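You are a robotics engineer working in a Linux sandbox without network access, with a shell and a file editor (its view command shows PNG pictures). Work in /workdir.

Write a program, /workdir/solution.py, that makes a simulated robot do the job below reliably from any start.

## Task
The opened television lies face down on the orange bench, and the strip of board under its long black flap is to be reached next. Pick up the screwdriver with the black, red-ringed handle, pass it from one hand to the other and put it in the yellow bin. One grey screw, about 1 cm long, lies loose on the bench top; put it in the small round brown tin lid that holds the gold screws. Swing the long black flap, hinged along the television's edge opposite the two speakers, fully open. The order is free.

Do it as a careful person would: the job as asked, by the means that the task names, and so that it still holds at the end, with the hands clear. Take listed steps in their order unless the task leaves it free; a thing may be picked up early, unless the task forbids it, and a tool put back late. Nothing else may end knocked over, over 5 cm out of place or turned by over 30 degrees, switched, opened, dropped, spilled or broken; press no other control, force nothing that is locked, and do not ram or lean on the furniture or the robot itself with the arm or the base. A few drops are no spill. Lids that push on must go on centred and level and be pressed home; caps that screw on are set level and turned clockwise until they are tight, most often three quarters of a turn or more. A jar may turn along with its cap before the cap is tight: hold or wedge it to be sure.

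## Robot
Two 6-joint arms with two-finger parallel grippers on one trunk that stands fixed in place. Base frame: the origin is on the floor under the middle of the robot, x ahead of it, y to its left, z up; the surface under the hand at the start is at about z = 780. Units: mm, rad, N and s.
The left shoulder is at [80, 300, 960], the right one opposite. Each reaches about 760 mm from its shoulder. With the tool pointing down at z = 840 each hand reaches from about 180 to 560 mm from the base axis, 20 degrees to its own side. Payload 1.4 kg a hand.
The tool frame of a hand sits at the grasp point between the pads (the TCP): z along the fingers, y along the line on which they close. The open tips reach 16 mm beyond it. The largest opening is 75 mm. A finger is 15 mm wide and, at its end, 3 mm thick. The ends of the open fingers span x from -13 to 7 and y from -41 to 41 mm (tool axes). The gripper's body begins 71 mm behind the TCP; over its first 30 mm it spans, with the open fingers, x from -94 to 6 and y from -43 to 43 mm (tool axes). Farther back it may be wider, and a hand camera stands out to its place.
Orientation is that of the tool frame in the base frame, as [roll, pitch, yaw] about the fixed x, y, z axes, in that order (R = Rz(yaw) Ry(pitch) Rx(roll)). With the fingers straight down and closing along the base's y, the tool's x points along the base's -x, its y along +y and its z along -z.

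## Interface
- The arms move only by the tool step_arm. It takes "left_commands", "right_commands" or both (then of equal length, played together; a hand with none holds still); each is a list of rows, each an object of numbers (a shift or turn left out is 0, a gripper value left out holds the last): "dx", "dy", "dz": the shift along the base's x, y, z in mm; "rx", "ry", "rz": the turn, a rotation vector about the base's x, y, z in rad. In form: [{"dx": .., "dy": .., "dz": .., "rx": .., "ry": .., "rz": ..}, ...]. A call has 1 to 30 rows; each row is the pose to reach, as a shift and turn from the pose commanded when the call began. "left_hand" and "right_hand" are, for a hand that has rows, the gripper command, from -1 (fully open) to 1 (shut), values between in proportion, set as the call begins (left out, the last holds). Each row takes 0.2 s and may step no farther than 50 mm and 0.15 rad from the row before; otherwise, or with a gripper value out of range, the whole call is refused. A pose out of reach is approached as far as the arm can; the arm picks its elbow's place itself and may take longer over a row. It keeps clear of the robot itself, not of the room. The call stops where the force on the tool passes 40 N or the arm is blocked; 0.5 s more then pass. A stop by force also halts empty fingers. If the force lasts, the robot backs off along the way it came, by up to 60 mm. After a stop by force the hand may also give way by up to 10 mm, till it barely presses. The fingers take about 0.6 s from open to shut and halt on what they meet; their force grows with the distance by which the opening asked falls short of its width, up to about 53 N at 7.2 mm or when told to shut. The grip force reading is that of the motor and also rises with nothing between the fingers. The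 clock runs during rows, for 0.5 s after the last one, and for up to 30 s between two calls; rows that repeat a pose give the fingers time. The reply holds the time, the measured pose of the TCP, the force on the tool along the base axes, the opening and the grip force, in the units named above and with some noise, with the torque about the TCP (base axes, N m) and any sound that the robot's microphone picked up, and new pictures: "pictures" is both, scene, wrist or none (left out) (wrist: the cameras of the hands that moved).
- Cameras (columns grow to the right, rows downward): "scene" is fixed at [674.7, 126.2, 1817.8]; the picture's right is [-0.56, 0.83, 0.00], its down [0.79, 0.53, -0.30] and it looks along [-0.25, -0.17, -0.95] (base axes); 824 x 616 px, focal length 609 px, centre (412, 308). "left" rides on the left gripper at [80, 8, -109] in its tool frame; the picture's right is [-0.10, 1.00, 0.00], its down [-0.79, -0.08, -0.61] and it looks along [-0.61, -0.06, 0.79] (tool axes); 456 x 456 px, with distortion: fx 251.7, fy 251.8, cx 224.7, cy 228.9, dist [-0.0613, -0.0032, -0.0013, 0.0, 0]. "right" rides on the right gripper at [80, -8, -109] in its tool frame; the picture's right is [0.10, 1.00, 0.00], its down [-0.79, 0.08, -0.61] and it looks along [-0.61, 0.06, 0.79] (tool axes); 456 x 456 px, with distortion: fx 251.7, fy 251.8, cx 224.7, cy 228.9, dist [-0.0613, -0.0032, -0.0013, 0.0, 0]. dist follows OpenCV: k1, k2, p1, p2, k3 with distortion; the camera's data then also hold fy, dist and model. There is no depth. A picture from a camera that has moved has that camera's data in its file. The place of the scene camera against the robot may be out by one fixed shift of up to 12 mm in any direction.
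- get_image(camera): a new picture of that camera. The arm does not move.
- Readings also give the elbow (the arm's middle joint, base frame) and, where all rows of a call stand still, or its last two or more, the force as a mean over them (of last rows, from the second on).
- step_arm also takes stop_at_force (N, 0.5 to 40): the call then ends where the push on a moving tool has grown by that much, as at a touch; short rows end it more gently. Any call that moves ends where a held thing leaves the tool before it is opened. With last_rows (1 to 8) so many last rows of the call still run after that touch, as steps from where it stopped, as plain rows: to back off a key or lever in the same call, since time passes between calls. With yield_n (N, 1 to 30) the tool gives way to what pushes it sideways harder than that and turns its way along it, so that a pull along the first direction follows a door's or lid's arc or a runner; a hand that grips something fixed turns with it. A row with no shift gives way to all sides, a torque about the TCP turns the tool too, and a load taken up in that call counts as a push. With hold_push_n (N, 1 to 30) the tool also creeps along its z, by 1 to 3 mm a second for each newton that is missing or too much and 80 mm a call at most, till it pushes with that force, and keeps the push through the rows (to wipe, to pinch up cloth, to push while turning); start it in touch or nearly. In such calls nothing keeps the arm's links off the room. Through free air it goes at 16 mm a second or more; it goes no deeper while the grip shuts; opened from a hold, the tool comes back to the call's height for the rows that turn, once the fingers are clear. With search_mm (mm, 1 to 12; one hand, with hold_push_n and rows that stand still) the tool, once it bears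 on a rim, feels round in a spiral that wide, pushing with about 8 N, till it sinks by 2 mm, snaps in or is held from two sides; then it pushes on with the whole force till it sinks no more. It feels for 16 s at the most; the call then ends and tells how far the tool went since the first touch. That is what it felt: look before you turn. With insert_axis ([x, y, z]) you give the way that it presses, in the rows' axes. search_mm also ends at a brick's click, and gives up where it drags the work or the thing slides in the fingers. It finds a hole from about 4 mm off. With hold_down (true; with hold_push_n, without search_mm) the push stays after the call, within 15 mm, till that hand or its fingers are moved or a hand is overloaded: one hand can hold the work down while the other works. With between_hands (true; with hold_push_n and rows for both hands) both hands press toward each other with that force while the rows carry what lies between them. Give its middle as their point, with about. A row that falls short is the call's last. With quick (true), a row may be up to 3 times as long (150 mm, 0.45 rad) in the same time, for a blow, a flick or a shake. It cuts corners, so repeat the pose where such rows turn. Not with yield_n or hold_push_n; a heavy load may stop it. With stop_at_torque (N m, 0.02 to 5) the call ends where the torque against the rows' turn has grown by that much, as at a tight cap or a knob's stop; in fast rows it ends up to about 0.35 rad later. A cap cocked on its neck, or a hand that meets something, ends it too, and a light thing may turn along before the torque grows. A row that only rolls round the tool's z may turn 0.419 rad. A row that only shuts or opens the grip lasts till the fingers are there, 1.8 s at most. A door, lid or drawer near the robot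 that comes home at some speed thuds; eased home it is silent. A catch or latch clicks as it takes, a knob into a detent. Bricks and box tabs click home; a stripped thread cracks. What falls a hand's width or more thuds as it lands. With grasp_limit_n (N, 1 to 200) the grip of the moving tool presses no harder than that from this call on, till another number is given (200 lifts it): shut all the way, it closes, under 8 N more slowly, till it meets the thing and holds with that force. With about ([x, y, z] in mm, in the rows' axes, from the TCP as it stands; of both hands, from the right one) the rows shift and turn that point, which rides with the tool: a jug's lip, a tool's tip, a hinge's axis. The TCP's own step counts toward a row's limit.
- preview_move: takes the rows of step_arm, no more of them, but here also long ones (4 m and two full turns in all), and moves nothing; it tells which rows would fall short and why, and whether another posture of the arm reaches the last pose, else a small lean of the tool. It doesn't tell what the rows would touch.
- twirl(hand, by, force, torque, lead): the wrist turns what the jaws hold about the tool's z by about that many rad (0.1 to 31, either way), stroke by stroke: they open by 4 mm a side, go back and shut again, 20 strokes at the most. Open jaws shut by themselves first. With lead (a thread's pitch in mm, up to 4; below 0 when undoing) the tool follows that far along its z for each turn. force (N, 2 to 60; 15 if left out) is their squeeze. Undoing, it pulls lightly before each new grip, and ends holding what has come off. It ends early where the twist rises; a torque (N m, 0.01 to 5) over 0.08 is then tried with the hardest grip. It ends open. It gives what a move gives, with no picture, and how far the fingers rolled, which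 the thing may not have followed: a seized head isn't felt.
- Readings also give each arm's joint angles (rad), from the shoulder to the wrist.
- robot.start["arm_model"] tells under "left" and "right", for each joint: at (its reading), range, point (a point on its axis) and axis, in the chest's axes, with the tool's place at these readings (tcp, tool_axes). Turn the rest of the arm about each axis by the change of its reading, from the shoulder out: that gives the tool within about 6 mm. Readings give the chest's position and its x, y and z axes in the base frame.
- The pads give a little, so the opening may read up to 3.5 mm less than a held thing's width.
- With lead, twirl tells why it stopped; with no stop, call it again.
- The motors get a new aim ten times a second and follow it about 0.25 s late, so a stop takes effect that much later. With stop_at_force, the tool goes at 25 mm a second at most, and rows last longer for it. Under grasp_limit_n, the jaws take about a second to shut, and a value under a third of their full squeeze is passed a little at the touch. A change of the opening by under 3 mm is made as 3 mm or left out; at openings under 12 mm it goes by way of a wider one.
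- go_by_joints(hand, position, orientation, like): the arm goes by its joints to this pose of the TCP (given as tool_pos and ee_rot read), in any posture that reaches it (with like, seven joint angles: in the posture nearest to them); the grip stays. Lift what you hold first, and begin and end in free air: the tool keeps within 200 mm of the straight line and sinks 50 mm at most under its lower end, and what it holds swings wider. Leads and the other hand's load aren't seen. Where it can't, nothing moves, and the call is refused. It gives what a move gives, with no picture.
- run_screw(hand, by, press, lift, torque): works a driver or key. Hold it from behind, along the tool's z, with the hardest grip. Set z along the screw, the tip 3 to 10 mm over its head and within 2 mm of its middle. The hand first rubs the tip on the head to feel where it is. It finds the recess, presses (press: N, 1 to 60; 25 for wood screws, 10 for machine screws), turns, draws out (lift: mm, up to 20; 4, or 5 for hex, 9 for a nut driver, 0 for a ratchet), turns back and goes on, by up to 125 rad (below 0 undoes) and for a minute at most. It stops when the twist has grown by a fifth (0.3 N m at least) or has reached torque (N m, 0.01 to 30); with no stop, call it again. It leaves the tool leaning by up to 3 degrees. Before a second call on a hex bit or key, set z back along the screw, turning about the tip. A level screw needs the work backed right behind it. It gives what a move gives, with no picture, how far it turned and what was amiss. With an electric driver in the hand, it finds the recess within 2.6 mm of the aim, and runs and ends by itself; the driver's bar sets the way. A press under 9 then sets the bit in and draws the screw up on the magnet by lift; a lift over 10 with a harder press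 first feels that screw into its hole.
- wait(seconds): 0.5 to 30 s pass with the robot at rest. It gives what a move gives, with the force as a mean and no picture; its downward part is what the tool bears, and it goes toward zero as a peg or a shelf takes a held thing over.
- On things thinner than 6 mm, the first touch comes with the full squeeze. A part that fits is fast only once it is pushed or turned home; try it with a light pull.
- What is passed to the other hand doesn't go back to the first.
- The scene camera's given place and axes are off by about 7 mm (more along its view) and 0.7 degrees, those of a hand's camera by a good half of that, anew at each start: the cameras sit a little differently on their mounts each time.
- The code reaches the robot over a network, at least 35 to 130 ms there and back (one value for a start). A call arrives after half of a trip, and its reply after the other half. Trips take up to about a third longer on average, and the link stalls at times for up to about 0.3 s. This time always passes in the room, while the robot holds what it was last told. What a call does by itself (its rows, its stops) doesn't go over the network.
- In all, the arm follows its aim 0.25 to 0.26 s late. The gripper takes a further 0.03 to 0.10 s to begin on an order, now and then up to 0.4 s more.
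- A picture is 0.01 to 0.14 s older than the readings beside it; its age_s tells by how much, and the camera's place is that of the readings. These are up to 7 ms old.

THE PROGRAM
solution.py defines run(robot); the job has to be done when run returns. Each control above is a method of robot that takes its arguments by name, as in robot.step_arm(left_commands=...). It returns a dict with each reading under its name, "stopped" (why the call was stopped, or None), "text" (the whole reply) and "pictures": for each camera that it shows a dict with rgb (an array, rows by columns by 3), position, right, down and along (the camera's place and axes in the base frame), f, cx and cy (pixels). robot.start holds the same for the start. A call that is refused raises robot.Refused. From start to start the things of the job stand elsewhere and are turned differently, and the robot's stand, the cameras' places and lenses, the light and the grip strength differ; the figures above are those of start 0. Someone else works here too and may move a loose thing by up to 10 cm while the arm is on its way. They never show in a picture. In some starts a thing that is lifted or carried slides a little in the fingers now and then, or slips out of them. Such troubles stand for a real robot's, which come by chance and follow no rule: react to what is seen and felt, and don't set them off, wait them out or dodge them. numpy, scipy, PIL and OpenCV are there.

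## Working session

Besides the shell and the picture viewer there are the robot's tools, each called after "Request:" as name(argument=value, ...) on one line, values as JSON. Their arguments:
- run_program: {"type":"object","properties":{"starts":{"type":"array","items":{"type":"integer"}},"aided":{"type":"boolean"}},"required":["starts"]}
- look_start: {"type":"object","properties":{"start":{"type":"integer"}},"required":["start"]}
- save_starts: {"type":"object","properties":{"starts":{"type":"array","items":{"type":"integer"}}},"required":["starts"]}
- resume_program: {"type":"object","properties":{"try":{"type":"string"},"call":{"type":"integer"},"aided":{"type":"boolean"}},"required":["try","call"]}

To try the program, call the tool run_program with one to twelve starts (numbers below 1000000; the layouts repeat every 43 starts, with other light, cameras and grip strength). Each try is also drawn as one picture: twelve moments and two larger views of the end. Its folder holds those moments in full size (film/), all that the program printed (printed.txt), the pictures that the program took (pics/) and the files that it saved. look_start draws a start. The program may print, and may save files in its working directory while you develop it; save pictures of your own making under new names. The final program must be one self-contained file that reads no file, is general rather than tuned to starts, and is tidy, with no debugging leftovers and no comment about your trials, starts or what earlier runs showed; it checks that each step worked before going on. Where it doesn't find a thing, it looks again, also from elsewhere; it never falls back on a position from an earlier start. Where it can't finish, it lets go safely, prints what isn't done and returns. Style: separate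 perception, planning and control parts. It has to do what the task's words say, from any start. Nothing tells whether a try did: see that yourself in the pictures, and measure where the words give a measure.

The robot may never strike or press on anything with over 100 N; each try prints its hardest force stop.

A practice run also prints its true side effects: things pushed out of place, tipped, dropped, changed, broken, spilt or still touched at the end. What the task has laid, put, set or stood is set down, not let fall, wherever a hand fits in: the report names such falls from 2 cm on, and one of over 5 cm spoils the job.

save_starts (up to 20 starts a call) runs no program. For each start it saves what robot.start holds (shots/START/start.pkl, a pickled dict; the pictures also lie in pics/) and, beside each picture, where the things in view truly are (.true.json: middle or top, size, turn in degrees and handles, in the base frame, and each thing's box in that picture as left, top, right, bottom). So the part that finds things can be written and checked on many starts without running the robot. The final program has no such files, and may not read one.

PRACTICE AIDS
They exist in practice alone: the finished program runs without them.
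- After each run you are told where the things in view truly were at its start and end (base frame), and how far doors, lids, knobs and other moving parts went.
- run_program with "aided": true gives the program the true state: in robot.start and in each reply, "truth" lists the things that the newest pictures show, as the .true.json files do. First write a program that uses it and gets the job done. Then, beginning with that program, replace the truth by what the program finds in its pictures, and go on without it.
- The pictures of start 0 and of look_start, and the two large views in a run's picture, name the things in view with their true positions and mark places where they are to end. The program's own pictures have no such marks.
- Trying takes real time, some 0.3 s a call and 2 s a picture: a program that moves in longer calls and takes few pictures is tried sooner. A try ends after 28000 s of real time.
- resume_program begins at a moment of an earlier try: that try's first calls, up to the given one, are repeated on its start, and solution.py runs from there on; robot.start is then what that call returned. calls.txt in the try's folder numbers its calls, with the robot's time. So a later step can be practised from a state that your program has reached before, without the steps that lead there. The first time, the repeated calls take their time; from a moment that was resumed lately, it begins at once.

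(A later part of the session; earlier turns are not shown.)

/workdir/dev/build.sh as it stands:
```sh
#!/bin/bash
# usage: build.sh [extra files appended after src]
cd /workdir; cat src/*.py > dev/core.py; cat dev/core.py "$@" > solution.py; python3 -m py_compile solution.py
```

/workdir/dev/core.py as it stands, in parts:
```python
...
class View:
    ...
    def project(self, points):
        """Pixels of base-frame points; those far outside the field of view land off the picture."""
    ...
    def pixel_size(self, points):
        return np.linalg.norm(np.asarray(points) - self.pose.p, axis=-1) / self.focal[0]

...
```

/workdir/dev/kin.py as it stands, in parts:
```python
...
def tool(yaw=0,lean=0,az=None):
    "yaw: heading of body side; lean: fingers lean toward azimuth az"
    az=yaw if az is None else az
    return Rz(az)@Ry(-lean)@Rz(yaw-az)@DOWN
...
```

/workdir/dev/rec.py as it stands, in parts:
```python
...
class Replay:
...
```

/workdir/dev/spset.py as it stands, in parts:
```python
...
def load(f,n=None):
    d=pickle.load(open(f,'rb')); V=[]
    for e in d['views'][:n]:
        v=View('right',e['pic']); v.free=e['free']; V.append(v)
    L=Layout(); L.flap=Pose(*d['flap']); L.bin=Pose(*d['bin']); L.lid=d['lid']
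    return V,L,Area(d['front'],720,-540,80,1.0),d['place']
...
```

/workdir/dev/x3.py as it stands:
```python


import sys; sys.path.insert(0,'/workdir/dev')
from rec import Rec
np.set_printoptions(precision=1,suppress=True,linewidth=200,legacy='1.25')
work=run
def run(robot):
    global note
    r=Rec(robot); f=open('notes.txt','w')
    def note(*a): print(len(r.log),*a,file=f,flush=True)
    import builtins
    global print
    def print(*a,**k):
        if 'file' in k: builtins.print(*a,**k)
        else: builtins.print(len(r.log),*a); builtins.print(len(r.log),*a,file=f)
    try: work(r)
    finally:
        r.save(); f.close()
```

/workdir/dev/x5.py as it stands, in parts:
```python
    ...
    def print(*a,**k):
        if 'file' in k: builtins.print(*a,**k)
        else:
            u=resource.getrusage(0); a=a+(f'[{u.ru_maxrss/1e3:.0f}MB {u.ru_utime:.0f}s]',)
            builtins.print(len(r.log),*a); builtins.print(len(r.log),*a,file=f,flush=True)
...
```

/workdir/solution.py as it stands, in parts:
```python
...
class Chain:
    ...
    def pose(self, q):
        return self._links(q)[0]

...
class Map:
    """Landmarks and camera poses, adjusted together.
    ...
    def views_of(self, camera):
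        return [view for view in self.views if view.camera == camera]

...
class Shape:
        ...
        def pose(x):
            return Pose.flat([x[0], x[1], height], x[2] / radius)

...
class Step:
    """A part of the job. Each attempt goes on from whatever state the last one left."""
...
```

View /workdir/v/m.png

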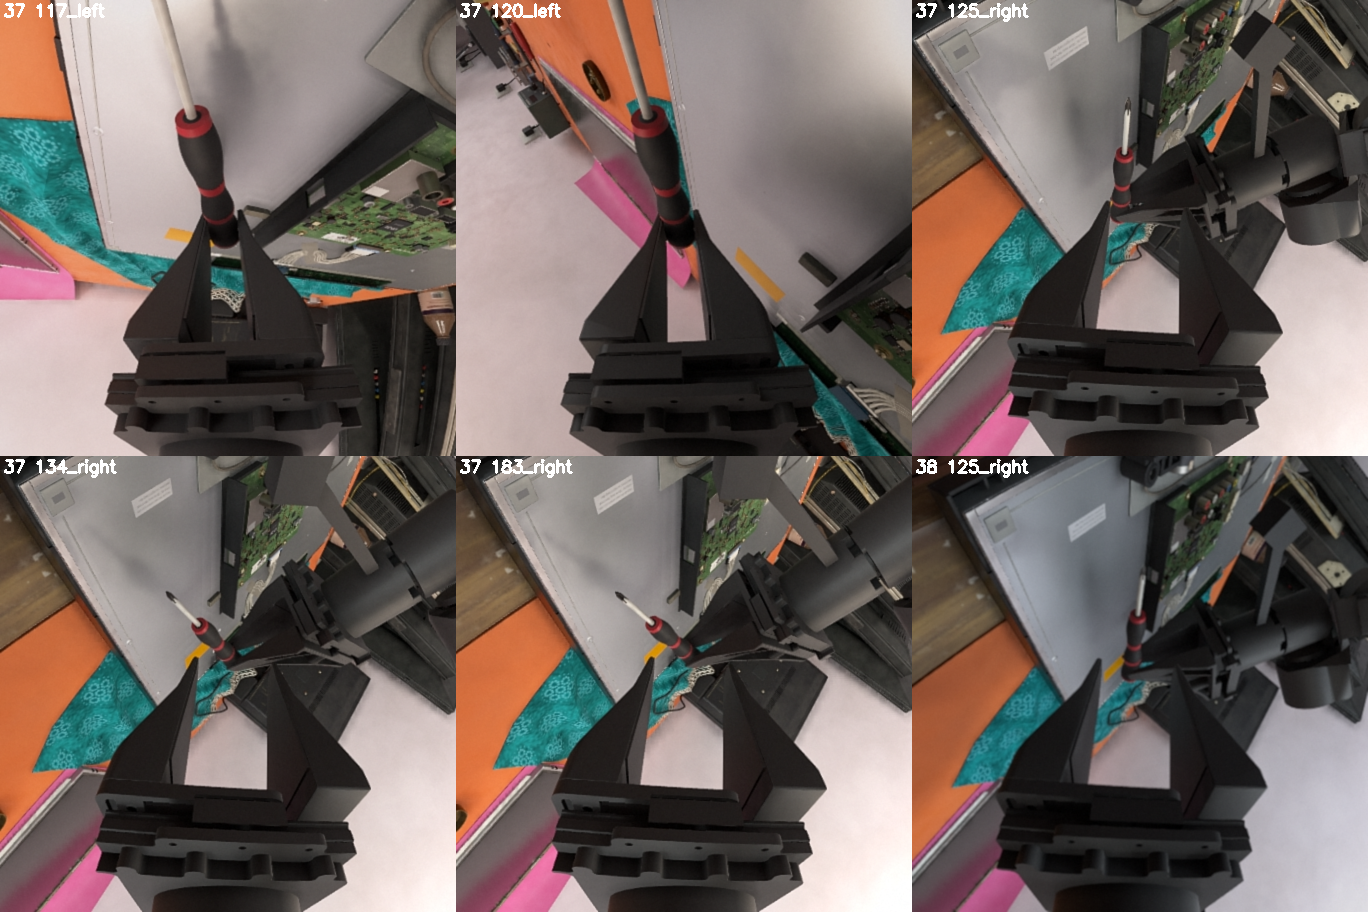

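```bash
cd /workdir && cp solution.py dev/solution_030.py && cp -r src dev/src_030 && dev/build.sh dev/x3.py && cat dev/rec.py && cat dev/d39.py dev/d37.py
```

```text
import pickle, time, traceback
class Rec:
    "records every call, for offline replay"
    def __init__(s,robot):
        s._r=robot; s.start=robot.start; s.Refused=robot.Refused; s.log=[]
    def __getattr__(s,n):
        f=getattr(s._r,n)
        def g(**k):
            o=f(**k); s.log.append((n,k,o)); return o
        return g
    def save(s): pickle.dump((s.start,s.log),open('log.pkl','wb'))
class Replay:
    class Refused(Exception): pass
    class End(BaseException): pass
        s.start,s.log=pickle.load(open(path,'rb')); s.i=0
    def __getattr__(s,n):
        def g(**k):
            if s.i>=len(s.log): raise s.End()
            m,kk,o=s.log[s.i]
            if m!=n: print('replay diverged at',s.i,n,m); raise s.End()
            s.i+=1; return o
        return g
import sys,types,resource,os; sys.path.insert(0,'/workdir/dev')
from rec import Replay
import numpy as np
run=sys.argv[1]; src=open(f'/workdir/runs/{run}/solution.py').read()
src=src.replace("r=Rec(robot)","r=robot").replace("len(r.log)","r.i").replace("open('notes.txt','w')","open('/tmp/notes.txt','w')").replace("r.save(); ","").replace("in pop()}","in SCEN}")
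m=types.ModuleType('old'); sys.modules['old']=m; m.SCEN=sys.argv[3:]; exec(src,m.__dict__)
r=Replay(f'/workdir/runs/{run}/log.pkl'); r.log=r.log[:int(sys.argv[2])]
reg=m.Map._register
def register(s,view):
    before=view.error.copy(); reg(s,view)
    sc=s.views_of('scene')[0]
    f=view.features; k=f.landmarks>=0
    res=np.linalg.norm(view.slopes(view.project(s.landmarks[f.landmarks[k]]))-f.slopes[k],axis=1)*view.focal[0] if k.any() else np.zeros(1)
    print(r.i,view.camera,'n',k.sum(),'bench',s.on_bench[f.landmarks[k]].sum(),'res',np.percentile(res,[50,90]).round(1),'err',(view.error/m.DEG).round(1),'jump',(abs(view.error-before).max()/m.DEG).round(1),'scene',sc.error[:3].round(0),(sc.error[3:]/m.DEG).round(1))
    m.MAP=s
m.Map._register=register
tr=m.Screwdriver.track.__func__
def track(cls,view,guess,slack):
    p=tr(cls,view,guess,slack); print('   track',guess.p,p and p.p,getattr(cls,'last',None)); return p
m.Screwdriver.track=classmethod(track)
try: m.run(r)
except r.End: pass
from spset import *
import time
for f in FILES[int(sys.argv[1])::2]:
    V,L,A,truth=load(f); t=time.time(); S=Screw.specks(V,A,[L.bin.apply(Bin.corners)],L.on_open_bench)
    ok=[s for s in S if np.linalg.norm((s.place-truth)[:2])<5]; no=[s for s in S if s not in ok] if 0 else [s for s in S if np.linalg.norm((s.place-truth)[:2])>=9]
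    print(f.split('/')[-1][1:-4].replace('start',''),len(V),'%.3f/%.3f'%(max(s.merit for s in ok),max(s.merit for s in no)),'%.0fs'%(time.time()-t),end='; ')
```

Request:
run_program(starts=[37,30,33,35])

```text
start 37: the program ran to its end; ended at 433 s after 235 calls; force stops 0; side effects: none; picture: runs/031_start37/film.png
truly, at the start (base frame, mm): black cross-head screwdriver middle [487.0, 36.0, 807.0], turned -150.0 degrees; salvage bin middle [463.0, -396.0, 817.0], turned -179.0 degrees; spare screw middle [430.0, -171.0, 784.0], turned -146.0 degrees; tin lid middle [614.0, -219.0, 784.0], turned 141.0 degrees; source board cover middle [688.0, 261.0, 808.0], turned to -0.0 degrees (shut 0.0, open 130.0); left speaker lead middle [414.0, 312.0, 806.0]; key lead middle [438.0, 296.0, 802.0]; speaker lead plug middle [446.0, 285.0, 808.0], turned 170.0 degrees; left speaker middle [377.0, 354.0, 813.0], turned -85.0 degrees; tape on the bracket middle [400.0, 242.0, 801.0], its own corners [[388.0, 281.0, 801.0], [395.0, 201.0, 801.0], [413.0, 203.0, 801.0], [405.0, 283.0, 801.0]], 100% lying open; right speaker lead middle [427.0, 232.0, 803.0]; key and sensor board middle [369.0, 236.0, 795.0], turned -85.0 degrees; key lead plug middle [484.0, 289.0, 808.0], turned 169.0 degrees; tape over the leads middle [495.0, 320.0, 800.0], its own corners [[460.0, 304.0, 799.0], [534.0, 320.0, 799.0], [531.0, 336.0, 799.0], [456.0, 320.0, 799.0]], 100% lying open; backlight lead plug middle [505.0, 291.0, 808.0], turned 170.0 degrees; backlight lead middle [459.0, 417.0, 801.0]
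truly, at the end (base frame, mm): black cross-head screwdriver middle [515.0, 19.0, 807.0], turned -156.0 degrees; salvage bin middle [475.0, -486.0, 817.0], turned -179.0 degrees; tin lid middle [614.0, -219.0, 784.0], turned 141.0 degrees; source board cover middle [723.0, 265.0, 813.0], turned to 130.0 degrees (shut 0.0, open 130.0); left speaker middle [382.0, 356.0, 813.0], turned -85.0 degrees; backlight lead middle [464.0, 418.0, 801.0]; left speaker lead middle [417.0, 313.0, 806.0]; tape on the backlight lead middle [474.0, 451.0, 799.0], its own corners [[443.0, 433.0, 799.0], [511.0, 454.0, 799.0], [506.0, 470.0, 799.0], [438.0, 449.0, 799.0]], 100% lying open; key lead middle [442.0, 298.0, 802.0]; key and sensor board middle [373.0, 238.0, 795.0], turned -85.0 degrees; tape on the bracket middle [404.0, 244.0, 801.0], its own corners [[391.0, 283.0, 801.0], [399.0, 203.0, 801.0], [416.0, 205.0, 801.0], [409.0, 284.0, 801.0]], 100% lying open; tape over the leads middle [499.0, 322.0, 800.0], its own corners [[464.0, 305.0, 799.0], [538.0, 321.0, 799.0], [535.0, 337.0, 799.0], [460.0, 322.0, 799.0]], 100% lying open; right speaker lead middle [430.0, 234.0, 803.0]; television bezel middle [537.0, 253.0, 789.0], turned -85.0 degrees; main board middle [514.0, 205.0, 812.0], turned 169.0 degrees; opened television middle [544.0, 254.0, 801.0], turned -85.0 degrees
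truly, parts that move: source board cover turns from 0 (shut) to 130 (open) degrees: -0 at the start, -0 to 130 on the way, 130 at the end
102 Trouble: the right hand does not see the screwdriver in the left
110 Trouble: the right hand does not see the screwdriver in the left
117 Trouble: the right hand does not see the screwdriver in the left
124 Trouble: the right hand does not see the screwdriver in the left
131 Trouble: the right hand does not see the screwdriver in the left
138 Trouble: the right hand does not see the screwdriver in the left
145 Trouble: the right hand does not see the screwdriver in the left
152 Trouble: the right hand does not see the screwdriver in the left
152 Trouble: the left hand has no clear way to [492.   8. 821.]
235 Not done: the screwdriver is not in the yellow bin.

start 30: the program ran to its end; ended at 796 s after 409 calls; force stops 0; side effects: none; picture: runs/031_start30/film.png
truly, at the start (base frame, mm): black cross-head screwdriver middle [437.0, 36.0, 807.0], turned -150.0 degrees; salvage bin middle [422.0, -463.0, 817.0], turned -14.0 degrees; spare screw middle [366.0, -116.0, 784.0], turned -58.0 degrees; tin lid middle [455.0, -205.0, 784.0], turned 153.0 degrees; source board cover middle [638.0, 261.0, 808.0], turned to -0.0 degrees (shut 0.0, open 130.0); speaker lead plug middle [396.0, 285.0, 808.0], turned 170.0 degrees; key lead middle [388.0, 296.0, 802.0]; key lead plug middle [434.0, 289.0, 808.0], turned 169.0 degrees; left speaker lead middle [364.0, 312.0, 806.0]; backlight lead plug middle [455.0, 291.0, 808.0], turned 170.0 degrees; tape over the leads middle [445.0, 320.0, 800.0], its own corners [[410.0, 304.0, 799.0], [484.0, 320.0, 799.0], [481.0, 336.0, 799.0], [406.0, 320.0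, 799.0]], 100% lying open; board screw middle [387.0, 238.0, 804.0], turned -85.0 degrees; right speaker lead middle [377.0, 232.0, 803.0]; tape on the bracket middle [350.0, 242.0, 801.0], its own corners [[338.0, 281.0, 801.0], [345.0, 201.0, 801.0], [363.0, 203.0, 801.0], [355.0, 283.0, 801.0]], 100% lying open; left speaker middle [327.0, 354.0, 813.0], turned -85.0 degrees; television bezel middle [483.0, 252.0, 789.0], turned -85.0 degrees
truly, at the end (base frame, mm): black cross-head screwdriver middle [470.0, -479.0, 790.0], turned 72.0 degrees; salvage bin middle [422.0, -463.0, 817.0], turned -14.0 degrees; tin lid middle [455.0, -205.0, 784.0], turned 153.0 degrees; source board cover middle [670.0, 264.0, 813.0], turned to 130.0 degrees (shut 0.0, open 130.0); left speaker middle [329.0, 355.0, 813.0], turned -85.0 degrees; backlight lead middle [411.0, 417.0, 801.0]; tape on the backlight lead middle [421.0, 451.0, 799.0], its own corners [[390.0, 432.0, 799.0], [458.0, 453.0, 799.0], [453.0, 469.0, 799.0], [385.0, 448.0, 799.0]], 100% lying open; left speaker lead middle [365.0, 313.0, 806.0]; key lead middle [389.0, 297.0, 802.0]; tape over the leads middle [447.0, 321.0, 800.0], its own corners [[411.0, 304.0, 799.0], [486.0, 320.0, 799.0], [482.0, 337.0, 799.0], [408.0, 321.0, 799.0]], 100% lying open; key lead plug middle [436.0, 289.0, 808.0], turned 168.0 degrees; tape on the bracket middle [352.0, 243.0, 801.0], its own corners [[339.0, 282.0, 801.0], [346.0, 202.0, 801.0], [364.0, 204.0, 801.0], [357.0, 283.0, 801.0]], 100% lying open; key and sensor board middle [320.0, 237.0, 795.0], turned -85.0 degrees; right speaker lead middle [378.0, 233.0, 803.0]; television bezel middle [484.0, 253.0, 789.0], turned -85.0 degrees; opened television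 middle [492.0, 253.0, 801.0], turned -85.0 degrees
truly, parts that move: source board cover turns from 0 (shut) to 130 (open) degrees: -0 at the start, -0 to 130 on the way, 130 at the end
54 Trouble: the screw is not where it was seen
115 Trouble: the fingers shut beside the screw
138 Trouble: the screw is nowhere to be seen
186 Trouble: the fingers shut beside the screw
209 Trouble: the screw is nowhere to be seen
247 Trouble: the screw is not where it was seen
350 Halted: stopped in row 6 (right hand): the held thing left the tool; the commanded pose is now the measured one
409 Done.

start 33: the program ran to its end; ended at 810 s after 393 calls; force stops 0; side effects: none; picture: runs/031_start33/film.png
truly, at the start (base frame, mm): black cross-head screwdriver middle [437.0, 36.0, 807.0], turned -150.0 degrees; salvage bin middle [458.0, -408.0, 817.0], turned 16.0 degrees; spare screw middle [360.0, -115.0, 784.0], turned -124.0 degrees; tin lid middle [425.0, -187.0, 784.0], turned -74.0 degrees; source board cover middle [638.0, 261.0, 808.0], turned to -0.0 degrees (shut 0.0, open 130.0); speaker lead plug middle [396.0, 285.0, 808.0], turned 170.0 degrees; key lead middle [388.0, 296.0, 802.0]; key lead plug middle [434.0, 289.0, 808.0], turned 169.0 degrees; left speaker lead middle [364.0, 312.0, 806.0]; backlight lead plug middle [455.0, 291.0, 808.0], turned 170.0 degrees; tape over the leads middle [445.0, 320.0, 800.0], its own corners [[410.0, 304.0, 799.0], [484.0, 320.0, 799.0], [481.0, 336.0, 799.0], [406.0, 320.0, 799.0]], 100% lying open; board screw middle [387.0, 238.0, 804.0], turned -85.0 degrees; right speaker lead middle [377.0, 232.0, 803.0]; tape on the bracket middle [350.0, 242.0, 801.0], its own corners [[338.0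, 281.0, 801.0], [345.0, 201.0, 801.0], [363.0, 203.0, 801.0], [355.0, 283.0, 801.0]], 100% lying open; left speaker middle [327.0, 354.0, 813.0], turned -85.0 degrees; television bezel middle [483.0, 252.0, 789.0], turned -85.0 degrees
truly, at the end (base frame, mm): black cross-head screwdriver middle [460.0, -410.0, 790.0], turned 106.0 degrees; salvage bin middle [455.0, -410.0, 817.0], turned 16.0 degrees; tin lid middle [425.0, -187.0, 784.0], turned -74.0 degrees; source board cover middle [670.0, 264.0, 813.0], turned to 130.0 degrees (shut 0.0, open 130.0); left speaker middle [329.0, 355.0, 813.0], turned -85.0 degrees; backlight lead middle [411.0, 417.0, 801.0]; tape on the backlight lead middle [422.0, 451.0, 799.0], its own corners [[390.0, 432.0, 799.0], [458.0, 453.0, 799.0], [453.0, 470.0, 799.0], [385.0, 448.0, 799.0]], 100% lying open; left speaker lead middle [365.0, 313.0, 806.0]; key lead middle [389.0, 297.0, 802.0]; tape over the leads middle [447.0, 321.0, 800.0], its own corners [[411.0, 304.0, 799.0], [486.0, 320.0, 799.0], [483.0, 337.0, 799.0], [408.0, 321.0, 799.0]], 100% lying open; key lead plug middle [436.0, 289.0, 808.0], turned 170.0 degrees; tape on the bracket middle [352.0, 243.0, 801.0], its own corners [[339.0, 282.0, 801.0], [346.0, 202.0, 801.0], [364.0, 204.0, 801.0], [357.0, 284.0, 801.0]], 100% lying open; key and sensor board middle [320.0, 237.0, 794.0], turned -85.0 degrees; right speaker lead middle [378.0, 233.0, 803.0]; television bezel middle [484.0, 253.0, 789.0], turned -85.0 degrees; opened television middle [492.0, 253.0, 801.0], turned -85.0 degrees
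truly, parts that move: source board cover turns from 0 (shut) to 130 (open) degrees: -0 at the start, -0 to 130 on the way, 130 at the end
50 Trouble: the screw is nowhere to be seen
91 Trouble: the screw is nowhere to be seen
131 Trouble: the fingers shut beside the screw
171 Trouble: the screw is nowhere to be seen
196 Trouble: the screw is nowhere to be seen
233 Trouble: the screw is nowhere to be seen
393 Done.

start 35: the program ran to its end; ended at 1145 s after 491 calls; force stops 0; side effects: none; picture: runs/031_start35/film.png
truly, at the start (base frame, mm): black cross-head screwdriver middle [437.0, 36.0, 807.0], turned -150.0 degrees; salvage bin middle [464.0, -408.0, 817.0], turned -172.0 degrees; spare screw middle [410.0, -210.0, 784.0], turned 165.0 degrees; tin lid middle [555.0, -267.0, 784.0], turned 100.0 degrees; source board cover middle [638.0, 261.0, 808.0], turned to -0.0 degrees (shut 0.0, open 130.0); speaker lead plug middle [396.0, 285.0, 808.0], turned 170.0 degrees; key lead middle [388.0, 296.0, 802.0]; key lead plug middle [434.0, 289.0, 808.0], turned 169.0 degrees; left speaker lead middle [364.0, 312.0, 806.0]; backlight lead plug middle [455.0, 291.0, 808.0], turned 170.0 degrees; tape over the leads middle [445.0, 320.0, 800.0], its own corners [[410.0, 304.0, 799.0], [484.0, 320.0, 799.0], [481.0, 336.0, 799.0], [406.0, 320.0, 799.0]], 100% lying open; board screw middle [387.0, 238.0, 804.0], turned -85.0 degrees; right speaker lead middle [377.0, 232.0, 803.0]; tape on the bracket middle [350.0, 242.0, 801.0], its own corners [[338.0, 281.0, 801.0], [345.0, 201.0, 801.0], [363.0, 203.0, 801.0], [355.0, 283.0, 801.0]], 100% lying open; left speaker middle [327.0, 354.0, 813.0], turned -85.0 degrees; television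 bezel middle [483.0, 252.0, 789.0], turned -85.0 degrees
truly, at the end (base frame, mm): black cross-head screwdriver middle [453.0, -341.0, 790.0], turned 96.0 degrees; salvage bin middle [452.0, -332.0, 817.0], turned -172.0 degrees; spare screw middle [410.0, -210.0, 784.0], turned 165.0 degrees; tin lid middle [555.0, -267.0, 784.0], turned 100.0 degrees; source board cover middle [670.0, 264.0, 813.0], turned to 130.0 degrees (shut 0.0, open 130.0); left speaker middle [329.0, 355.0, 813.0], turned -85.0 degrees; backlight lead middle [411.0, 417.0, 801.0]; tape on the backlight lead middle [421.0, 451.0, 799.0], its own corners [[389.0, 432.0, 799.0], [458.0, 453.0, 799.0], [453.0, 469.0, 799.0], [384.0, 448.0, 799.0]], 100% lying open; left speaker lead middle [365.0, 313.0, 806.0]; key lead middle [389.0, 297.0, 802.0]; tape over the leads middle [446.0, 321.0, 800.0], its own corners [[411.0, 304.0, 799.0], [485.0, 320.0, 799.0], [482.0, 337.0, 799.0], [407.0, 321.0, 799.0]], 100% lying open; tape on the bracket middle [351.0, 243.0, 801.0], its own corners [[339.0, 282.0, 801.0], [346.0, 202.0, 801.0], [364.0, 204.0, 801.0], [356.0, 283.0, 801.0]], 100% lying open; key and sensor board middle [320.0, 237.0, 795.0], turned -85.0 degrees; right speaker lead middle [378.0, 233.0, 803.0]; television bezel middle [484.0, 253.0, 789.0], turned -85.0 degrees; opened television middle [491.0, 253.0, 801.0], turned -85.0 degrees
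truly, parts that move: source board cover turns from 0 (shut) to 130 (open) degrees: -0 at the start, -0 to 130 on the way, 130 at the end
46 Trouble: the screw is nowhere to be seen
88 Trouble: the screw is nowhere to be seen
113 Trouble: the screw is nowhere to be seen
149 Trouble: the screw is not where it was seen
173 Trouble: the screw is nowhere to be seen
206 Trouble: the screw is nowhere to be seen
239 Trouble: the screw is nowhere to be seen
281 Trouble: the screw is nowhere to be seen
334 Trouble: the fingers shut beside the screw
378 Trouble: the screw is not where it was seen
491 Not done: the grey screw is not in the tin lid.
```

```bash
cd /workdir && sed -n '/sd /,$p' runs/031_start37/notes.txt | cut -c1-230 | head -40; echo; grep -n "" runs/031_start30/notes.txt | sed -n '/Halted/,+14p' | cut -c1-230
```

```text
79 sd [550.3  69.4 808.6] -150.8623580576953 grasp [538.6  62.3 803.6] [ 0.4  0.1 -0.9] -148.5350587073105
82   seen [549.2  69.9 809.4] -149.7768366839189 -0.974295033235554
84   seen [549.4  70.3 809.4] -149.5762746859664 -1.765657347049427
90   at [ 0.5 -0.8  0.8]
91   clasp [-14.2   0.9  17.9] 17.3
93   inspect 17.2 [-14.2   0.   17.9] (array([-12. ,  -1.9,  16.1]), array([ 51.1,  -0.2, -25.9]), (array([1, 2, 3]), array([1. , 1.7, 0.4]), 5.1))
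93 handover [565.7  30.3 843.3] [ 0.5 -0.7 -0.5] [ 0.4  0.7 -0.5] 843.3268730735839
96   inspect 17.2 [-12.   -1.9  16.1] (array([-2.6, -7. , 28.7]), array([ 34. ,   5.5, -45.8]), (array([0, 1, 2]), array([0.6, 0.6, 5.9]), 40.0))
100   offered [572.3  20.3 837. ] None
102 Trouble: the right hand does not see the screwdriver in the left
102 handover [564.1  41.4 866.3] [ 0.8 -0.4 -0.4] [ 0.4  0.7 -0.5] 866.306742212915
105   inspect 17.2 [-2.6 -7.  28.7] (array([-2.4, -6.8, 30.2]), array([ 31.4,   5.8, -47.6]), (array([0, 1, 2]), array([0.4, 1.5, 0.5]), 4.3))
108   offered [577.7  33.8 866.3] None
110 Trouble: the right hand does not see the screwdriver in the left
110 handover [562.7  41.4 866.9] [ 0.8 -0.4 -0.4] [ 0.4  0.7 -0.5] 866.91652153937
112   inspect 17.2 [-2.4 -6.8 30.2] (array([-2.4, -6.8, 30.2]), array([ 31.4,   5.8, -47.6]), (array([0, 1, 2]), array([0.1, 1.7, 0.2]), 0.0))
115   offered [576.3  33.  868.4] None
117 Trouble: the right hand does not see the screwdriver in the left
117 handover [562.7  41.4 866.9] [ 0.8 -0.4 -0.4] [ 0.4  0.7 -0.5] 866.9099409977678
119   inspect 17.2 [-2.4 -6.8 30.2] (array([-2.4, -6.8, 30.2]), array([ 31.4,   5.8, -47.6]), (array([0, 1, 2]), array([0.1, 1.8, 0.2]), 0.0))
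122   offered [576.2  34.1 867.6] None
124 Trouble: the right hand does not see the screwdriver in the left
124 handover [562.7  41.4 866.9] [ 0.8 -0.4 -0.4] [ 0.4  0.7 -0.5] 866.9099177283011
126   inspect 17.2 [-2.4 -6.8 30.2] (array([-2.4, -6.8, 30.2]), array([ 31.4,   5.8, -47.6]), (array([0, 1, 2]), array([0.1, 1.8, 0.2]), 0.0))
129   offered [577.1  34.  868.4] None
131 Trouble: the right hand does not see the screwdriver in the left
131 handover [562.7  41.4 866.9] [ 0.8 -0.4 -0.4] [ 0.4  0.7 -0.5] 866.9098996612638
133   inspect 17.2 [-2.4 -6.8 30.2] (array([-2.4, -6.8, 30.2]), array([ 31.4,   5.8, -47.6]), (array([0, 1, 2]), array([0.3, 1.6, 0.4]), 0.0))
136   offered [576.1  34.2 866.5] None
138 Trouble: the right hand does not see the screwdriver in the left
138 handover [562.7  41.4 866.9] [ 0.8 -0.4 -0.4] [ 0.4  0.7 -0.5] 866.9098808312666
140   inspect 17.2 [-2.4 -6.8 30.2] (array([-2.4, -6.8, 30.2]), array([ 31.4,   5.8, -47.6]), (array([0, 1, 2]), array([0.1, 2. , 0. ]), 0.0))
143   offered [575.7  32.2 868. ] None
145 Trouble: the right hand does not see the screwdriver in the left
145 handover [562.7  41.4 866.9] [ 0.8 -0.4 -0.4] [ 0.4  0.7 -0.5] 866.9098763913336
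147   inspect 17.2 [-2.4 -6.8 30.2] (array([-2.4, -6.8, 30.2]), array([ 31.4,   5.8, -47.6]), (array([0, 1, 2]), array([0.2, 1.7, 0.3]), 0.0))
150   offered [577.1  33.6 868.8] None
152 Trouble: the right hand does not see the screwdriver in the left
152 Trouble: the left hand has no clear way to [492.   8. 821.]
176     held back [ 1.   1.2  0.9  1.8  1.   1.2  0.5  1.   0.9  1.3  0.7  1.6 -0.2  2.1  0.5  1.5  0.5  1.3  1.2  0.7  1.3  0.5 -0.1 -0.1]

72:350 Halted: stopped in row 6 (right hand): the held thing left the tool; the commanded pose is now the measured one
73:357 lies [ 69.1  46.5   9.6 -59.7  53.6   9.4]
74:363 flap [646.7 279.7 804. ] [646.7 279.7 804. ] -> [645.2 281.9 804. ] 6.892625715040242 0.6066593 0.78922516
75:375     held back [ 0.6  2.3  0.   1.2  0.5  0.1 -0. ]
76:376 level 0.13120206378550847 [-56.8  -0.8  -3.9]
77:381 in [-41.4   0.3   3.2]
78:404 arc 150.7401672534733 23.42814496268665
79:408 flap seen 180 0.0
80:409 Done.
```

```bash
cd /workdir && for s in 30 33 35; do echo == $s; sed '/ sd /,$d' runs/031_start$s/notes.txt | grep -v "held back" | cut -c1-190 | head -24; done; cat dev/spset.py; ls /tmp/sp* dev/sp* 2>/dev/null | head
```

```text
== 30
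24 layout [646.9 277.6 804. ] [ 431.6 -457.7  780. ] [ 460.4 -198.8  781. ] [-1.1  0.4 -0.6  2.2 -0.5 -3.2] [ 1.5 -0.4  0.2 -1.7  1.3  1.4]
41 specks [ 651. -112.  790.] s0.012 v3 r0.08 0.002; [ 366. -108.  777.] s0.011 v3 r0.09 0.001; [ 388. -201.  782.] s0.012 v3 r0.00 0.000;
45 specks [ 660. -112.  784.] s0.031 v4 r0.06 0.022; [ 663. -112.  781.] s0.031 v4 r0.05 0.003; [ 367. -108.  777.] s0.012 v3 r0.09 0.001;
49 specks [ 660. -112.  784.] s0.024 v5 r0.07 0.019; [ 662. -112.  782.] s0.023 v5 r0.06 0.006; [ 581. -390.  788.] s0.014 v3 r0.00 0.002;
49 grasp [ 657.7 -114.1  787.3] [ 0.5  0.4 -0.7] -101.57860887652842 [ 658.1 -104.   780. ]
54 aim [ 655.8 -114.8  836.9] [ 658.3 -114.6  785. ] 0.004
54 Trouble: the screw is not where it was seen
81 specks [ 388. -200.  784.] s0.008 v4 r0.02 0.002; [ 367. -112.  784.] s0.016 v5 r-0.03 0.002; [ 603. -433.  780.] s0.055 v2 r0.03 0.002;
85 specks [ 368. -112.  785.] s0.018 v7 r0.01 0.003; [ 602. -433.  781.] s0.055 v2 r0.03 0.002; [ 588. -390.  779.] s0.032 v2 r0.04 0.001;
89 specks [ 586. -390.  783.] s0.031 v3 r0.04 0.011; [ 602. -433.  781.] s0.049 v3 r0.06 0.005; [ 388. -200.  784.] s0.008 v7 r0.02 0.002;
93 specks [ 601. -432.  784.] s0.050 v5 r0.05 0.036; [ 586. -390.  783.] s0.036 v5 r0.12 0.022; [ 388. -200.  784.] s0.008 v7 r0.02 0.002;
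97 specks [ 601. -433.  783.] s0.048 v7 r0.04 0.018; [ 587. -391.  782.] s0.041 v6 r0.06 0.010; [ 388. -200.  784.] s0.008 v7 r0.02 0.002;
97 grasp [ 600.9 -433.   783.4] [ 0.3  0.  -0.9] 91.20397769013444 None
102 aim [ 600.8 -432.8  837.6] [ 603.3 -432.4  785. ] 0.041
104 aim [ 604.3 -432.5  808.7] [ 602.5 -429.2  785. ] 0.042
111 in tool [ 0.1 -1.4 16.4] lowest 781.5620768611784
114 opening 0.0
115 Trouble: the fingers shut beside the screw
134 specks [ 366. -112.  783.] s0.026 v3 r-0.01 0.002; [ 390. -199.  781.] s0.013 v3 r0.03 0.000; [ 588. -389.  777.] s0.011 v4 r0.03 0.000;
138 specks [ 368. -110.  790.] s0.021 v5 r0.02 0.003; [ 598. -426.  782.] s0.016 v4 r0.03 0.002; [ 410. -318.  780.] s0.014 v4 r0.03 0.001;
138 Trouble: the screw is nowhere to be seen
163 specks [ 587. -390.  784.] s0.032 v4 r0.07 0.030; [ 606. -434.  778.] s0.048 v4 r0.05 0.004; [ 723. -100.  786.] s0.003 v7 r0.14 0.003;
167 specks [ 586. -390.  784.] s0.041 v6 r0.05 0.028; [ 366. -110.  782.] s0.015 v3 r0.04 0.003; [ 604. -434.  780.] s0.046 v6 r0.03 0.002;
167 grasp [ 586.  -390.5  781.7] [ 0.2  0.  -1. ] -84.7463565220902 None
== 33
24 layout [650.2 279.1 804. ] [ 467.3 -400.3  780. ] None [-0.8  0.3 -0.5  1.5  0.3 -4.5] [ 1.6 -0.5  0.1 -1.9  0.9 -0.7]
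42 specks [ 366. -110.  783.] s0.028 v3 r0.02 0.005; [ 428. -149.  785.] s0.031 v3 r-0.05 0.003; [ 411. -156.  783.] s0.020 v4 r-0.04 0.001;
46 specks [ 428. -150.  785.] s0.030 v5 r-0.04 0.003; [ 411. -156.  784.] s0.026 v4 r-0.04 0.002; [ 366. -110.  782.] s0.018 v5 r0.02 0.001;
50 specks [ 365. -110.  782.] s0.025 v7 r0.03 0.003; [ 427. -150.  785.] s0.024 v7 r-0.04 0.003; [ 411. -156.  783.] s0.025 v6 r-0.03 0.002;
50 Trouble: the screw is nowhere to be seen
75 specks [ 390. -199.  784.] s0.008 v4 r0.02 0.002; [ 366. -110.  784.] s0.020 v5 r-0.02 0.002; [ 590. -388.  778.] s0.046 v2 r0.03 0.001;
79 specks [ 370. -426.  778.] s0.030 v2 r0.07 0.002; [ 590. -389.  777.] s0.046 v2 r0.04 0.002; [ 365. -110.  783.] s0.022 v7 r-0.02 0.001;
83 specks [ 588. -388.  779.] s0.046 v2 r0.04 0.002; [ 365. -110.  783.] s0.020 v8 r-0.01 0.001; [ 395. -446.  778.] s0.021 v4 r-0.01 0.000;
87 specks [ 365. -110.  783.] s0.021 v8 r-0.02 0.001; [ 604. -432.  780.] s0.053 v3 r-0.01 0.001; [ 588. -388.  780.] s0.052 v3 r0.00 0.001;
91 specks [ 365. -110.  784.] s0.020 v10 r0.01 0.003; [ 603. -432.  781.] s0.052 v3 r-0.02 0.001; [ 588. -388.  780.] s0.052 v3 r0.00 0.001;
91 Trouble: the screw is nowhere to be seen
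108 specks [ 600. -426.  787.] s0.067 v2 r0.06 0.044; [ 435. -296.  786.] s0.013 v4 r0.01 0.002; [ 364. -110.  781.] s0.021 v3 r0.05 0.002;
112 specks [ 599. -424.  788.] s0.044 v3 r0.06 0.049; [ 361. -107.  789.] s0.024 v3 r0.02 0.006; [ 435. -296.  785.] s0.014 v4 r0.01 0.002;
112 grasp [ 598.2 -422.4  785.9] [ 0.2 -0.6 -0.8] 83.73205475287509 None
117 aim [ 597.6 -422.7  836.4] [ 602. -423.  785.] 0.061
119 aim [ 602.7 -421.4  810.8] [ 603.2 -419.8  785. ] 0.069
127 in tool [ 0.4  0.6 18. ] lowest 780.2755078896522
130 opening 0.0
131 Trouble: the fingers shut beside the screw
159 specks [ 436. -274.  784.] s0.014 v3 r0.05 0.011; [ 586. -388.  783.] s0.040 v3 r0.02 0.006; [ 600. -428.  785.] s0.052 v3 r0.01 0.006;
163 specks [ 428. -148.  786.] s0.025 v6 r0.12 0.028; [ 362. -106.  790.] s0.019 v4 r0.05 0.009; [ 600. -428.  785.] s0.053 v3 r0.00 0.006;
167 specks [ 600. -428.  785.] s0.053 v3 r0.00 0.006; [ 586. -388.  783.] s0.040 v3 r0.02 0.005; [ 365. -110.  783.] s0.025 v6 r0.01 0.002;
171 specks [ 601. -428.  784.] s0.053 v5 r0.00 0.005; [ 586. -388.  783.] s0.049 v5 r0.01 0.004; [ 365. -110.  783.] s0.025 v6 r0.01 0.002;
171 Trouble: the screw is nowhere to be seen
== 35
25 layout [653.5 262.3 804. ] [ 462.6 -414.6  780. ] [ 554.4 -270.1  781. ] [-0.1  0.1 -0.1 -0.1 -2.  -1.9] [-0.1  0.1  0.1  0.6  1.1  0.7]
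42 specks [ 583. -444.  783.] s0.042 v2 r-0.00 0.002; [ 402. -210.  779.] s0.023 v3 r0.03 0.001; [357. -62. 780.] s0.022 v3 r0.02 0.001;
46 specks [ 585. -447.  780.] s0.048 v4 r0.02 0.001; [ 403. -210.  778.] s0.022 v3 r0.03 0.001; [357. -61. 779.] s0.023 v3 r0.03 0.001;
46 Trouble: the screw is nowhere to be seen
72 specks [ 670. -125.  784.] s0.013 v4 r0.12 0.009; [ 717. -124.  789.] s0.006 v7 r0.05 0.004; [ 401. -213.  783.] s0.017 v3 r0.02 0.003;
76 specks [ 661. -126.  788.] s0.032 v4 r0.07 0.021; [ 401. -213.  783.] s0.017 v3 r0.02 0.004; [ 590. -446.  778.] s0.055 v2 r0.03 0.002;
80 specks [ 402. -213.  783.] s0.017 v3 r0.03 0.004; [ 591. -447.  778.] s0.054 v2 r0.03 0.002; [ 657. -127.  782.] s0.030 v4 r0.02 0.001;
84 specks [350. -68. 789.] s0.006 v7 r0.04 0.004; [ 654. -127.  785.] s0.032 v4 r0.02 0.003; [ 591. -447.  778.] s0.054 v2 r0.03 0.002;
88 specks [ 656. -127.  783.] s0.031 v4 r0.02 0.003; [ 591. -447.  778.] s0.054 v2 r0.03 0.002; [ 662. -127.  777.] s0.030 v5 r0.02 0.001;
88 Trouble: the screw is nowhere to be seen
105 specks [ 588. -444.  785.] s0.046 v2 r0.01 0.003; [423. -77. 785.] s0.013 v3 r-0.00 0.001; [389. -68. 785.] s0.011 v3 r-0.00 0.001;
109 specks [ 573. -406.  782.] s0.034 v3 r0.04 0.006; [389. -68. 785.] s0.011 v3 r-0.00 0.001; [423. -76. 784.] s0.013 v3 r-0.00 0.001;
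113 specks [ 573. -405.  782.] s0.045 v5 r0.02 0.004; [388. -68. 785.] s0.011 v3 r-0.01 0.001; [ 405. -212.  778.] s0.023 v4 r0.03 0.001;
113 Trouble: the screw is nowhere to be seen
138 specks [ 585. -446.  784.] s0.056 v3 r0.01 0.007; [ 657. -128.  782.] s0.042 v4 r0.05 0.005; [ 380. -209.  784.] s0.011 v3 r0.00 0.001;
142 specks [ 585. -446.  784.] s0.055 v5 r0.01 0.006; [ 657. -128.  782.] s0.042 v4 r0.05 0.006; [ 573. -404.  780.] s0.046 v3 r0.02 0.002;
142 grasp [ 584.6 -445.5  783.9] [ 0.3  0.2 -0.9] 63.10320763927942 None
147 aim [ 584.9 -444.4  833.1] [ 577.1 -448.1  785. ] 0.082
149 aim [ 575.7 -448.4  804.2] [ 575.5 -450.1  785. ] 0.007
149 Trouble: the screw is not where it was seen
169 specks [ 588. -448.  780.] s0.061 v2 r0.05 0.003; [ 576. -406.  777.] s0.044 v2 r0.03 0.001; [ 634. -391.  790.] s0.024 v2 r0.00 0.001;
173 specks [ 586. -447.  782.] s0.054 v4 r0.02 0.004; [ 688. -280.  787.] s0.011 v3 r0.00 0.001; [ 574. -405.  780.] s0.047 v3 r0.01 0.001;
173 Trouble: the screw is nowhere to be seen
198 specks [ 654. -127.  785.] s0.039 v4 r0.03 0.011; [ 574. -404.  777.] s0.026 v4 r0.06 0.002; [ 590. -447.  779.] s0.061 v3 r0.02 0.002;
import sys,pickle,glob; sys.path.insert(0,'/workdir/dev')
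from core import *
def load(f,n=None):
    d=pickle.load(open(f,'rb')); V=[]
    for e in d['views'][:n]:
        v=View('right',e['pic']); v.free=e['free']; V.append(v)
    L=Layout(); L.flap=Pose(*d['flap']); L.bin=Pose(*d['bin']); L.lid=d['lid']
    return V,L,Area(d['front'],720,-540,80,1.0),d['place']
FILES=sorted(glob.glob('/workdir/dev/sp/*.pkl'))
dev/spset.py

dev/sp:
018_start0.pkl
018_start1.pkl
018_start21.pkl
018_start26.pkl
018_start7.pkl
018_start9.pkl
019_start0.pkl
```

```bash
cd /workdir && ls dev/sp | wc -l; ls dev/sp | sed 's/.pkl//; s/_start/:/' | tr '\n' ' '; grep -l "dev/sp/" dev/*.py; du -sh dev/sp runs; df -h /workdir | tail -1; cat $(grep -l "dev/sp/" dev/*.py | grep -v spset | tail -1)
```

```text
39
018:0 018:1 018:21 018:26 018:7 018:9 019:0 019:10 019:11 019:16 019:24 019:5 020:12 020:17 020:23 020:27 020:45 020:47 020:56 020:57 021:45 021:56 021:58 021:61 021:62 021:63 021:65 021:71 022:46 022:49 022:50 022:51 022:62 022:71 023:49 023:51 023:52 023:54 023:55 dev/d34.py
dev/spset.py
293M	dev/sp
7.8G	runs
/dev/vda        252G   12G   70G  14% /
"replays runs and keeps each search (views, layout) with what came of it"
import sys,pickle,types,builtins; sys.path.insert(0,'/workdir/dev')
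from rec import Replay
import numpy as np
for run in sys.argv[1:]:
    src=open(f'/workdir/runs/{run}/solution.py').read().split("\nimport sys")[0]
    m=types.ModuleType('old'); sys.modules['old']=m; exec(src,m.__dict__); m.note=lambda *a:None; m.print=lambda *a,**k:None
    r=Replay(f'/workdir/runs/{run}/log.pkl'); last={}; sp=m.Screw.specks.__func__
    def specks(cls,views,area,*a,**k): last.update(views=list(views),area=area); return sp(cls,views,area,*a,**k)
    m.Screw.specks=classmethod(specks)
    def pick(s,speck):
        V=[dict(pic=dict(rgb=v.rgb,position=v.pose.p,right=v.pose.R[:,0],down=v.pose.R[:,1],along=v.pose.R[:,2],f=v.focal[0],fy=v.focal[1],cx=v.centre[0],cy=v.centre[1],dist=v.distortion),free=v.free) for v in last['views']]
        L=s.layout; pickle.dump(dict(views=V,front=last['area'].x0,flap=(L.flap.p,L.flap.R),bin=(L.bin.p,L.bin.R),lid=L.lid,place=speck.place),open(f'/workdir/dev/sp/{run}.pkl','wb'))
        print(run,len(V),speck.place.round(),flush=True); raise r.End()
    m.ScrewStep.pick=pick
    try: m.run(r)
    except r.End: pass
```

```bash
cd /workdir && mkdir -p dev/sq && cat > dev/d42.py <<'E'
"replays a run and keeps all the right hand's views of its screw searches (poses as at the end)"
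import sys,pickle,types,builtins; sys.path.insert(0,'/workdir/dev')
from rec import Replay
import numpy as np
for run in sys.argv[2:]:
    src=open(f'/workdir/runs/{run}/solution.py').read().split("\nimport sys")[0]
    m=types.ModuleType('old'); sys.modules['old']=m; exec(src,m.__dict__); m.note=lambda *a:None; m.print=lambda *a,**k:None
    r=Replay(f'/workdir/runs/{run}/log.pkl'); r.log=r.log[:int(sys.argv[1])]; S={}
    init=m.Step.__init__
    def f(s,rig,layout): S.update(rig=rig,L=layout); init(s,rig,layout)
    m.Step.__init__=f
    reg=m.Map._register
    def register(s,view): view.call=r.i; reg(s,view)
    m.Map._register=register
    try: m.run(r)
    except r.End: pass
    L=S['L']; M=S['rig'].map
    V=[dict(call=v.call,tip=v.tool.tip,pic=dict(rgb=v.rgb,position=v.pose.p,right=v.pose.R[:,0],down=v.pose.R[:,1],along=v.pose.R[:,2],f=v.focal[0],fy=v.focal[1],cx=v.centre[0],cy=v.centre[1],dist=v.distortion),free=v.free) for v in M.views_of('right')]
    pickle.dump(dict(views=V,front=M.front,flap=(L.flap.p,L.flap.R),bin=(L.bin.p,L.bin.R),lid=L.lid,place=None),open(f'/workdir/dev/sq/{run}.pkl','wb'))
    print(run,len(V),M.front,flush=True)
E
(python3 dev/d42.py 100 031_start30 031_start33 & python3 dev/d42.py 100 031_start35; python3 dev/d42.py 62 031_start37; wait)
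```

```text
031_start35 40 354.0201121627496
031_start30 37 364.7268311056493
031_start37 16 415.4271735544964
031_start33 40 363.489728171842
```

```bash
cd /workdir && cat > dev/d43.py <<'E'
import sys; sys.path.insert(0,'/workdir/dev')
from spset import *
rows=[]
for f,p in [('031_start30',(367,-111,784)),('031_start33',(365,-110,784)),('031_start35',(402,-212,784))]:
    V,L,A,_=load(f'/workdir/dev/sq/{f}.pkl'); p=np.array(p,float); T=[]
    for k,v in enumerate(V):
        px=v.project(p)
        if not(20<px[0]<436 and 20<px[1]<436) or not v.free[int(px[1]),int(px[0])]: continue
        c=cv2.getRectSubPix(v.rgb,(40,40),tuple(px)); c=cv2.resize(c,None,fx=4,fy=4,interpolation=cv2.INTER_CUBIC)
        cv2.putText(c,f'{k} {v.pixel_size(p):.2f}',(2,12),0,.45,(255,255,255)); T.append((v.pixel_size(p),c))
    T=[c for _,c in sorted(T,key=lambda t:t[0])][:10]
    while len(T)<10: T.append(T[0]*0)
    rows.append(np.hstack(T))
cv2.imwrite('/workdir/v/m.png',np.vstack(rows)[...,::-1])
E
python3 dev/d43.py; python3 - <<'E'
import cv2,numpy as np
a=cv2.imread('/workdir/v/m.png')
b=np.hstack([cv2.imread(f'/workdir/runs/030_start{s}/pics/036_right.png') for s in (30,33)]+[cv2.imread('/workdir/runs/030_start35/pics/041_right.png')])
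b=np.pad(b,((0,0),(0,1600-b.shape[1]),(0,0)))
cv2.imwrite('/workdir/v/m.png',np.vstack([a,b]))
E
```

```text
(no output)
```

View /workdir/v/m.png

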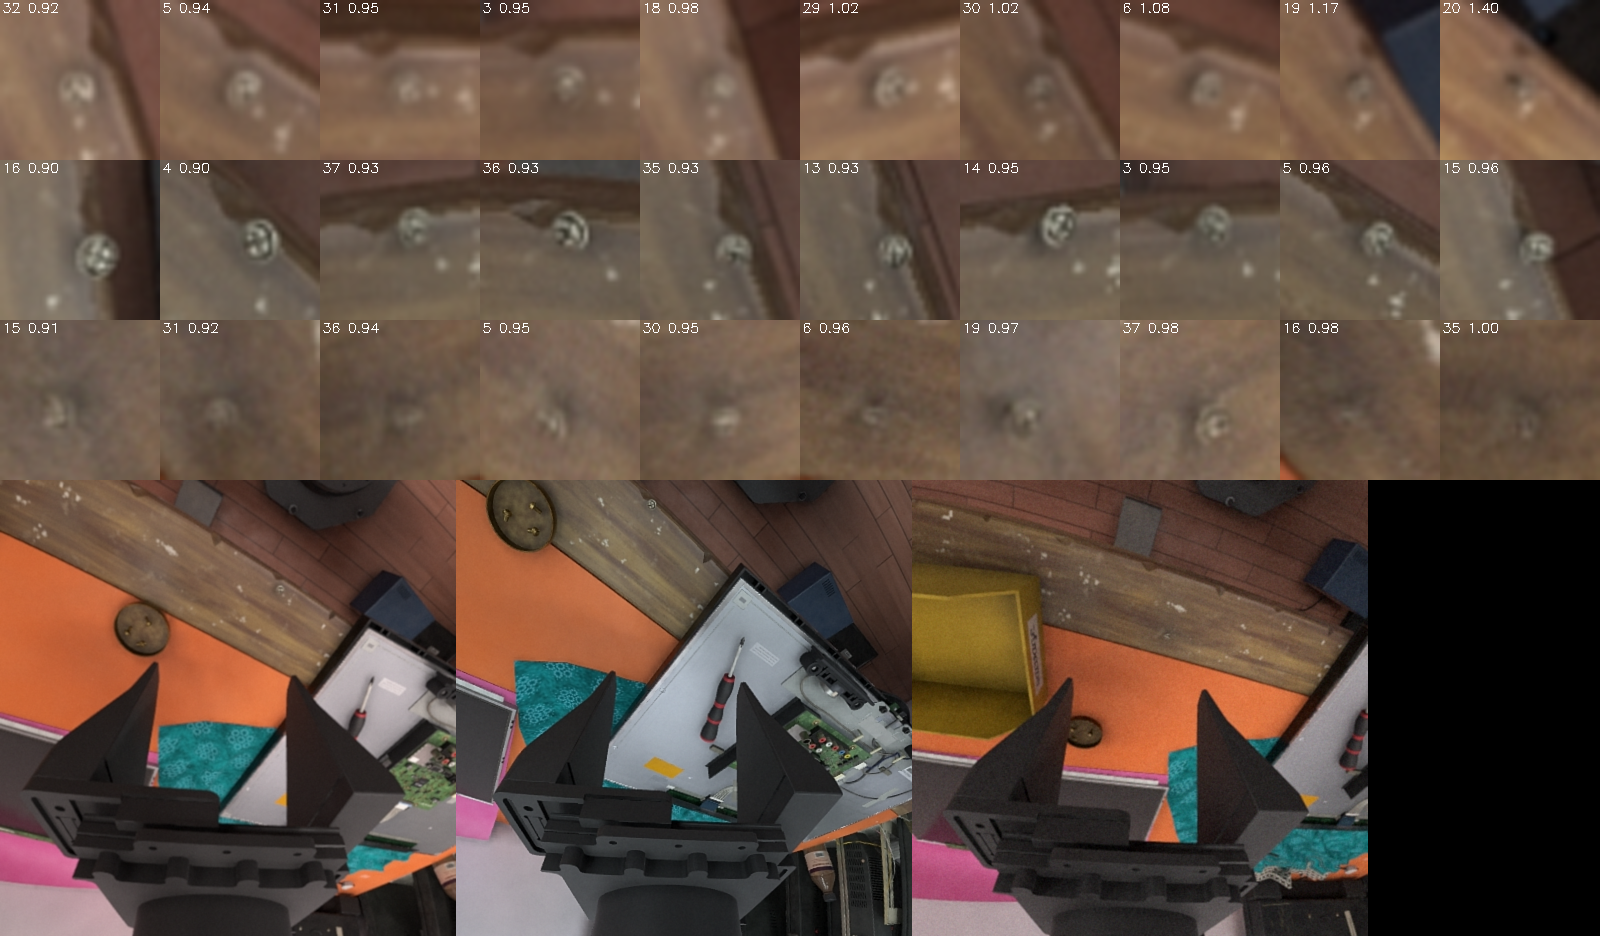

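```bash
cd /workdir && python3 - <<'E'
import cv2,numpy as np,glob,os
def last_aim(d):
    P=sorted((int(os.path.basename(f)[:3]),os.path.basename(f)[4:-4],f) for f in glob.glob(d+'/pics/*.png'))
    L=min(n for n,c,f in P if c=='left' and n>40)
    R=[(n,f) for n,c,f in P if c=='right' and n<L]
    k=max(i for i in range(len(R)-1) if R[i+1][0]-R[i][0]>13)
    return R[k-1][1],R[k][1]
T=[]
for d in ['030_start35','030_start33','031_start30','030_start37','030_start38','029_start115']:
    t=[cv2.resize(cv2.imread(f)[130:260,160:290],None,fx=3,fy=3,interpolation=cv2.INTER_CUBIC) for f in last_aim('runs/'+d)]
    t=np.hstack(t); cv2.putText(t,d,(3,16),0,.55,(255,255,255),2); T.append(t)
cv2.imwrite('v/m.png',np.vstack([np.hstack(T[i:i+2]) for i in (0,2,4)]))
E
```

```text
(no output)
```

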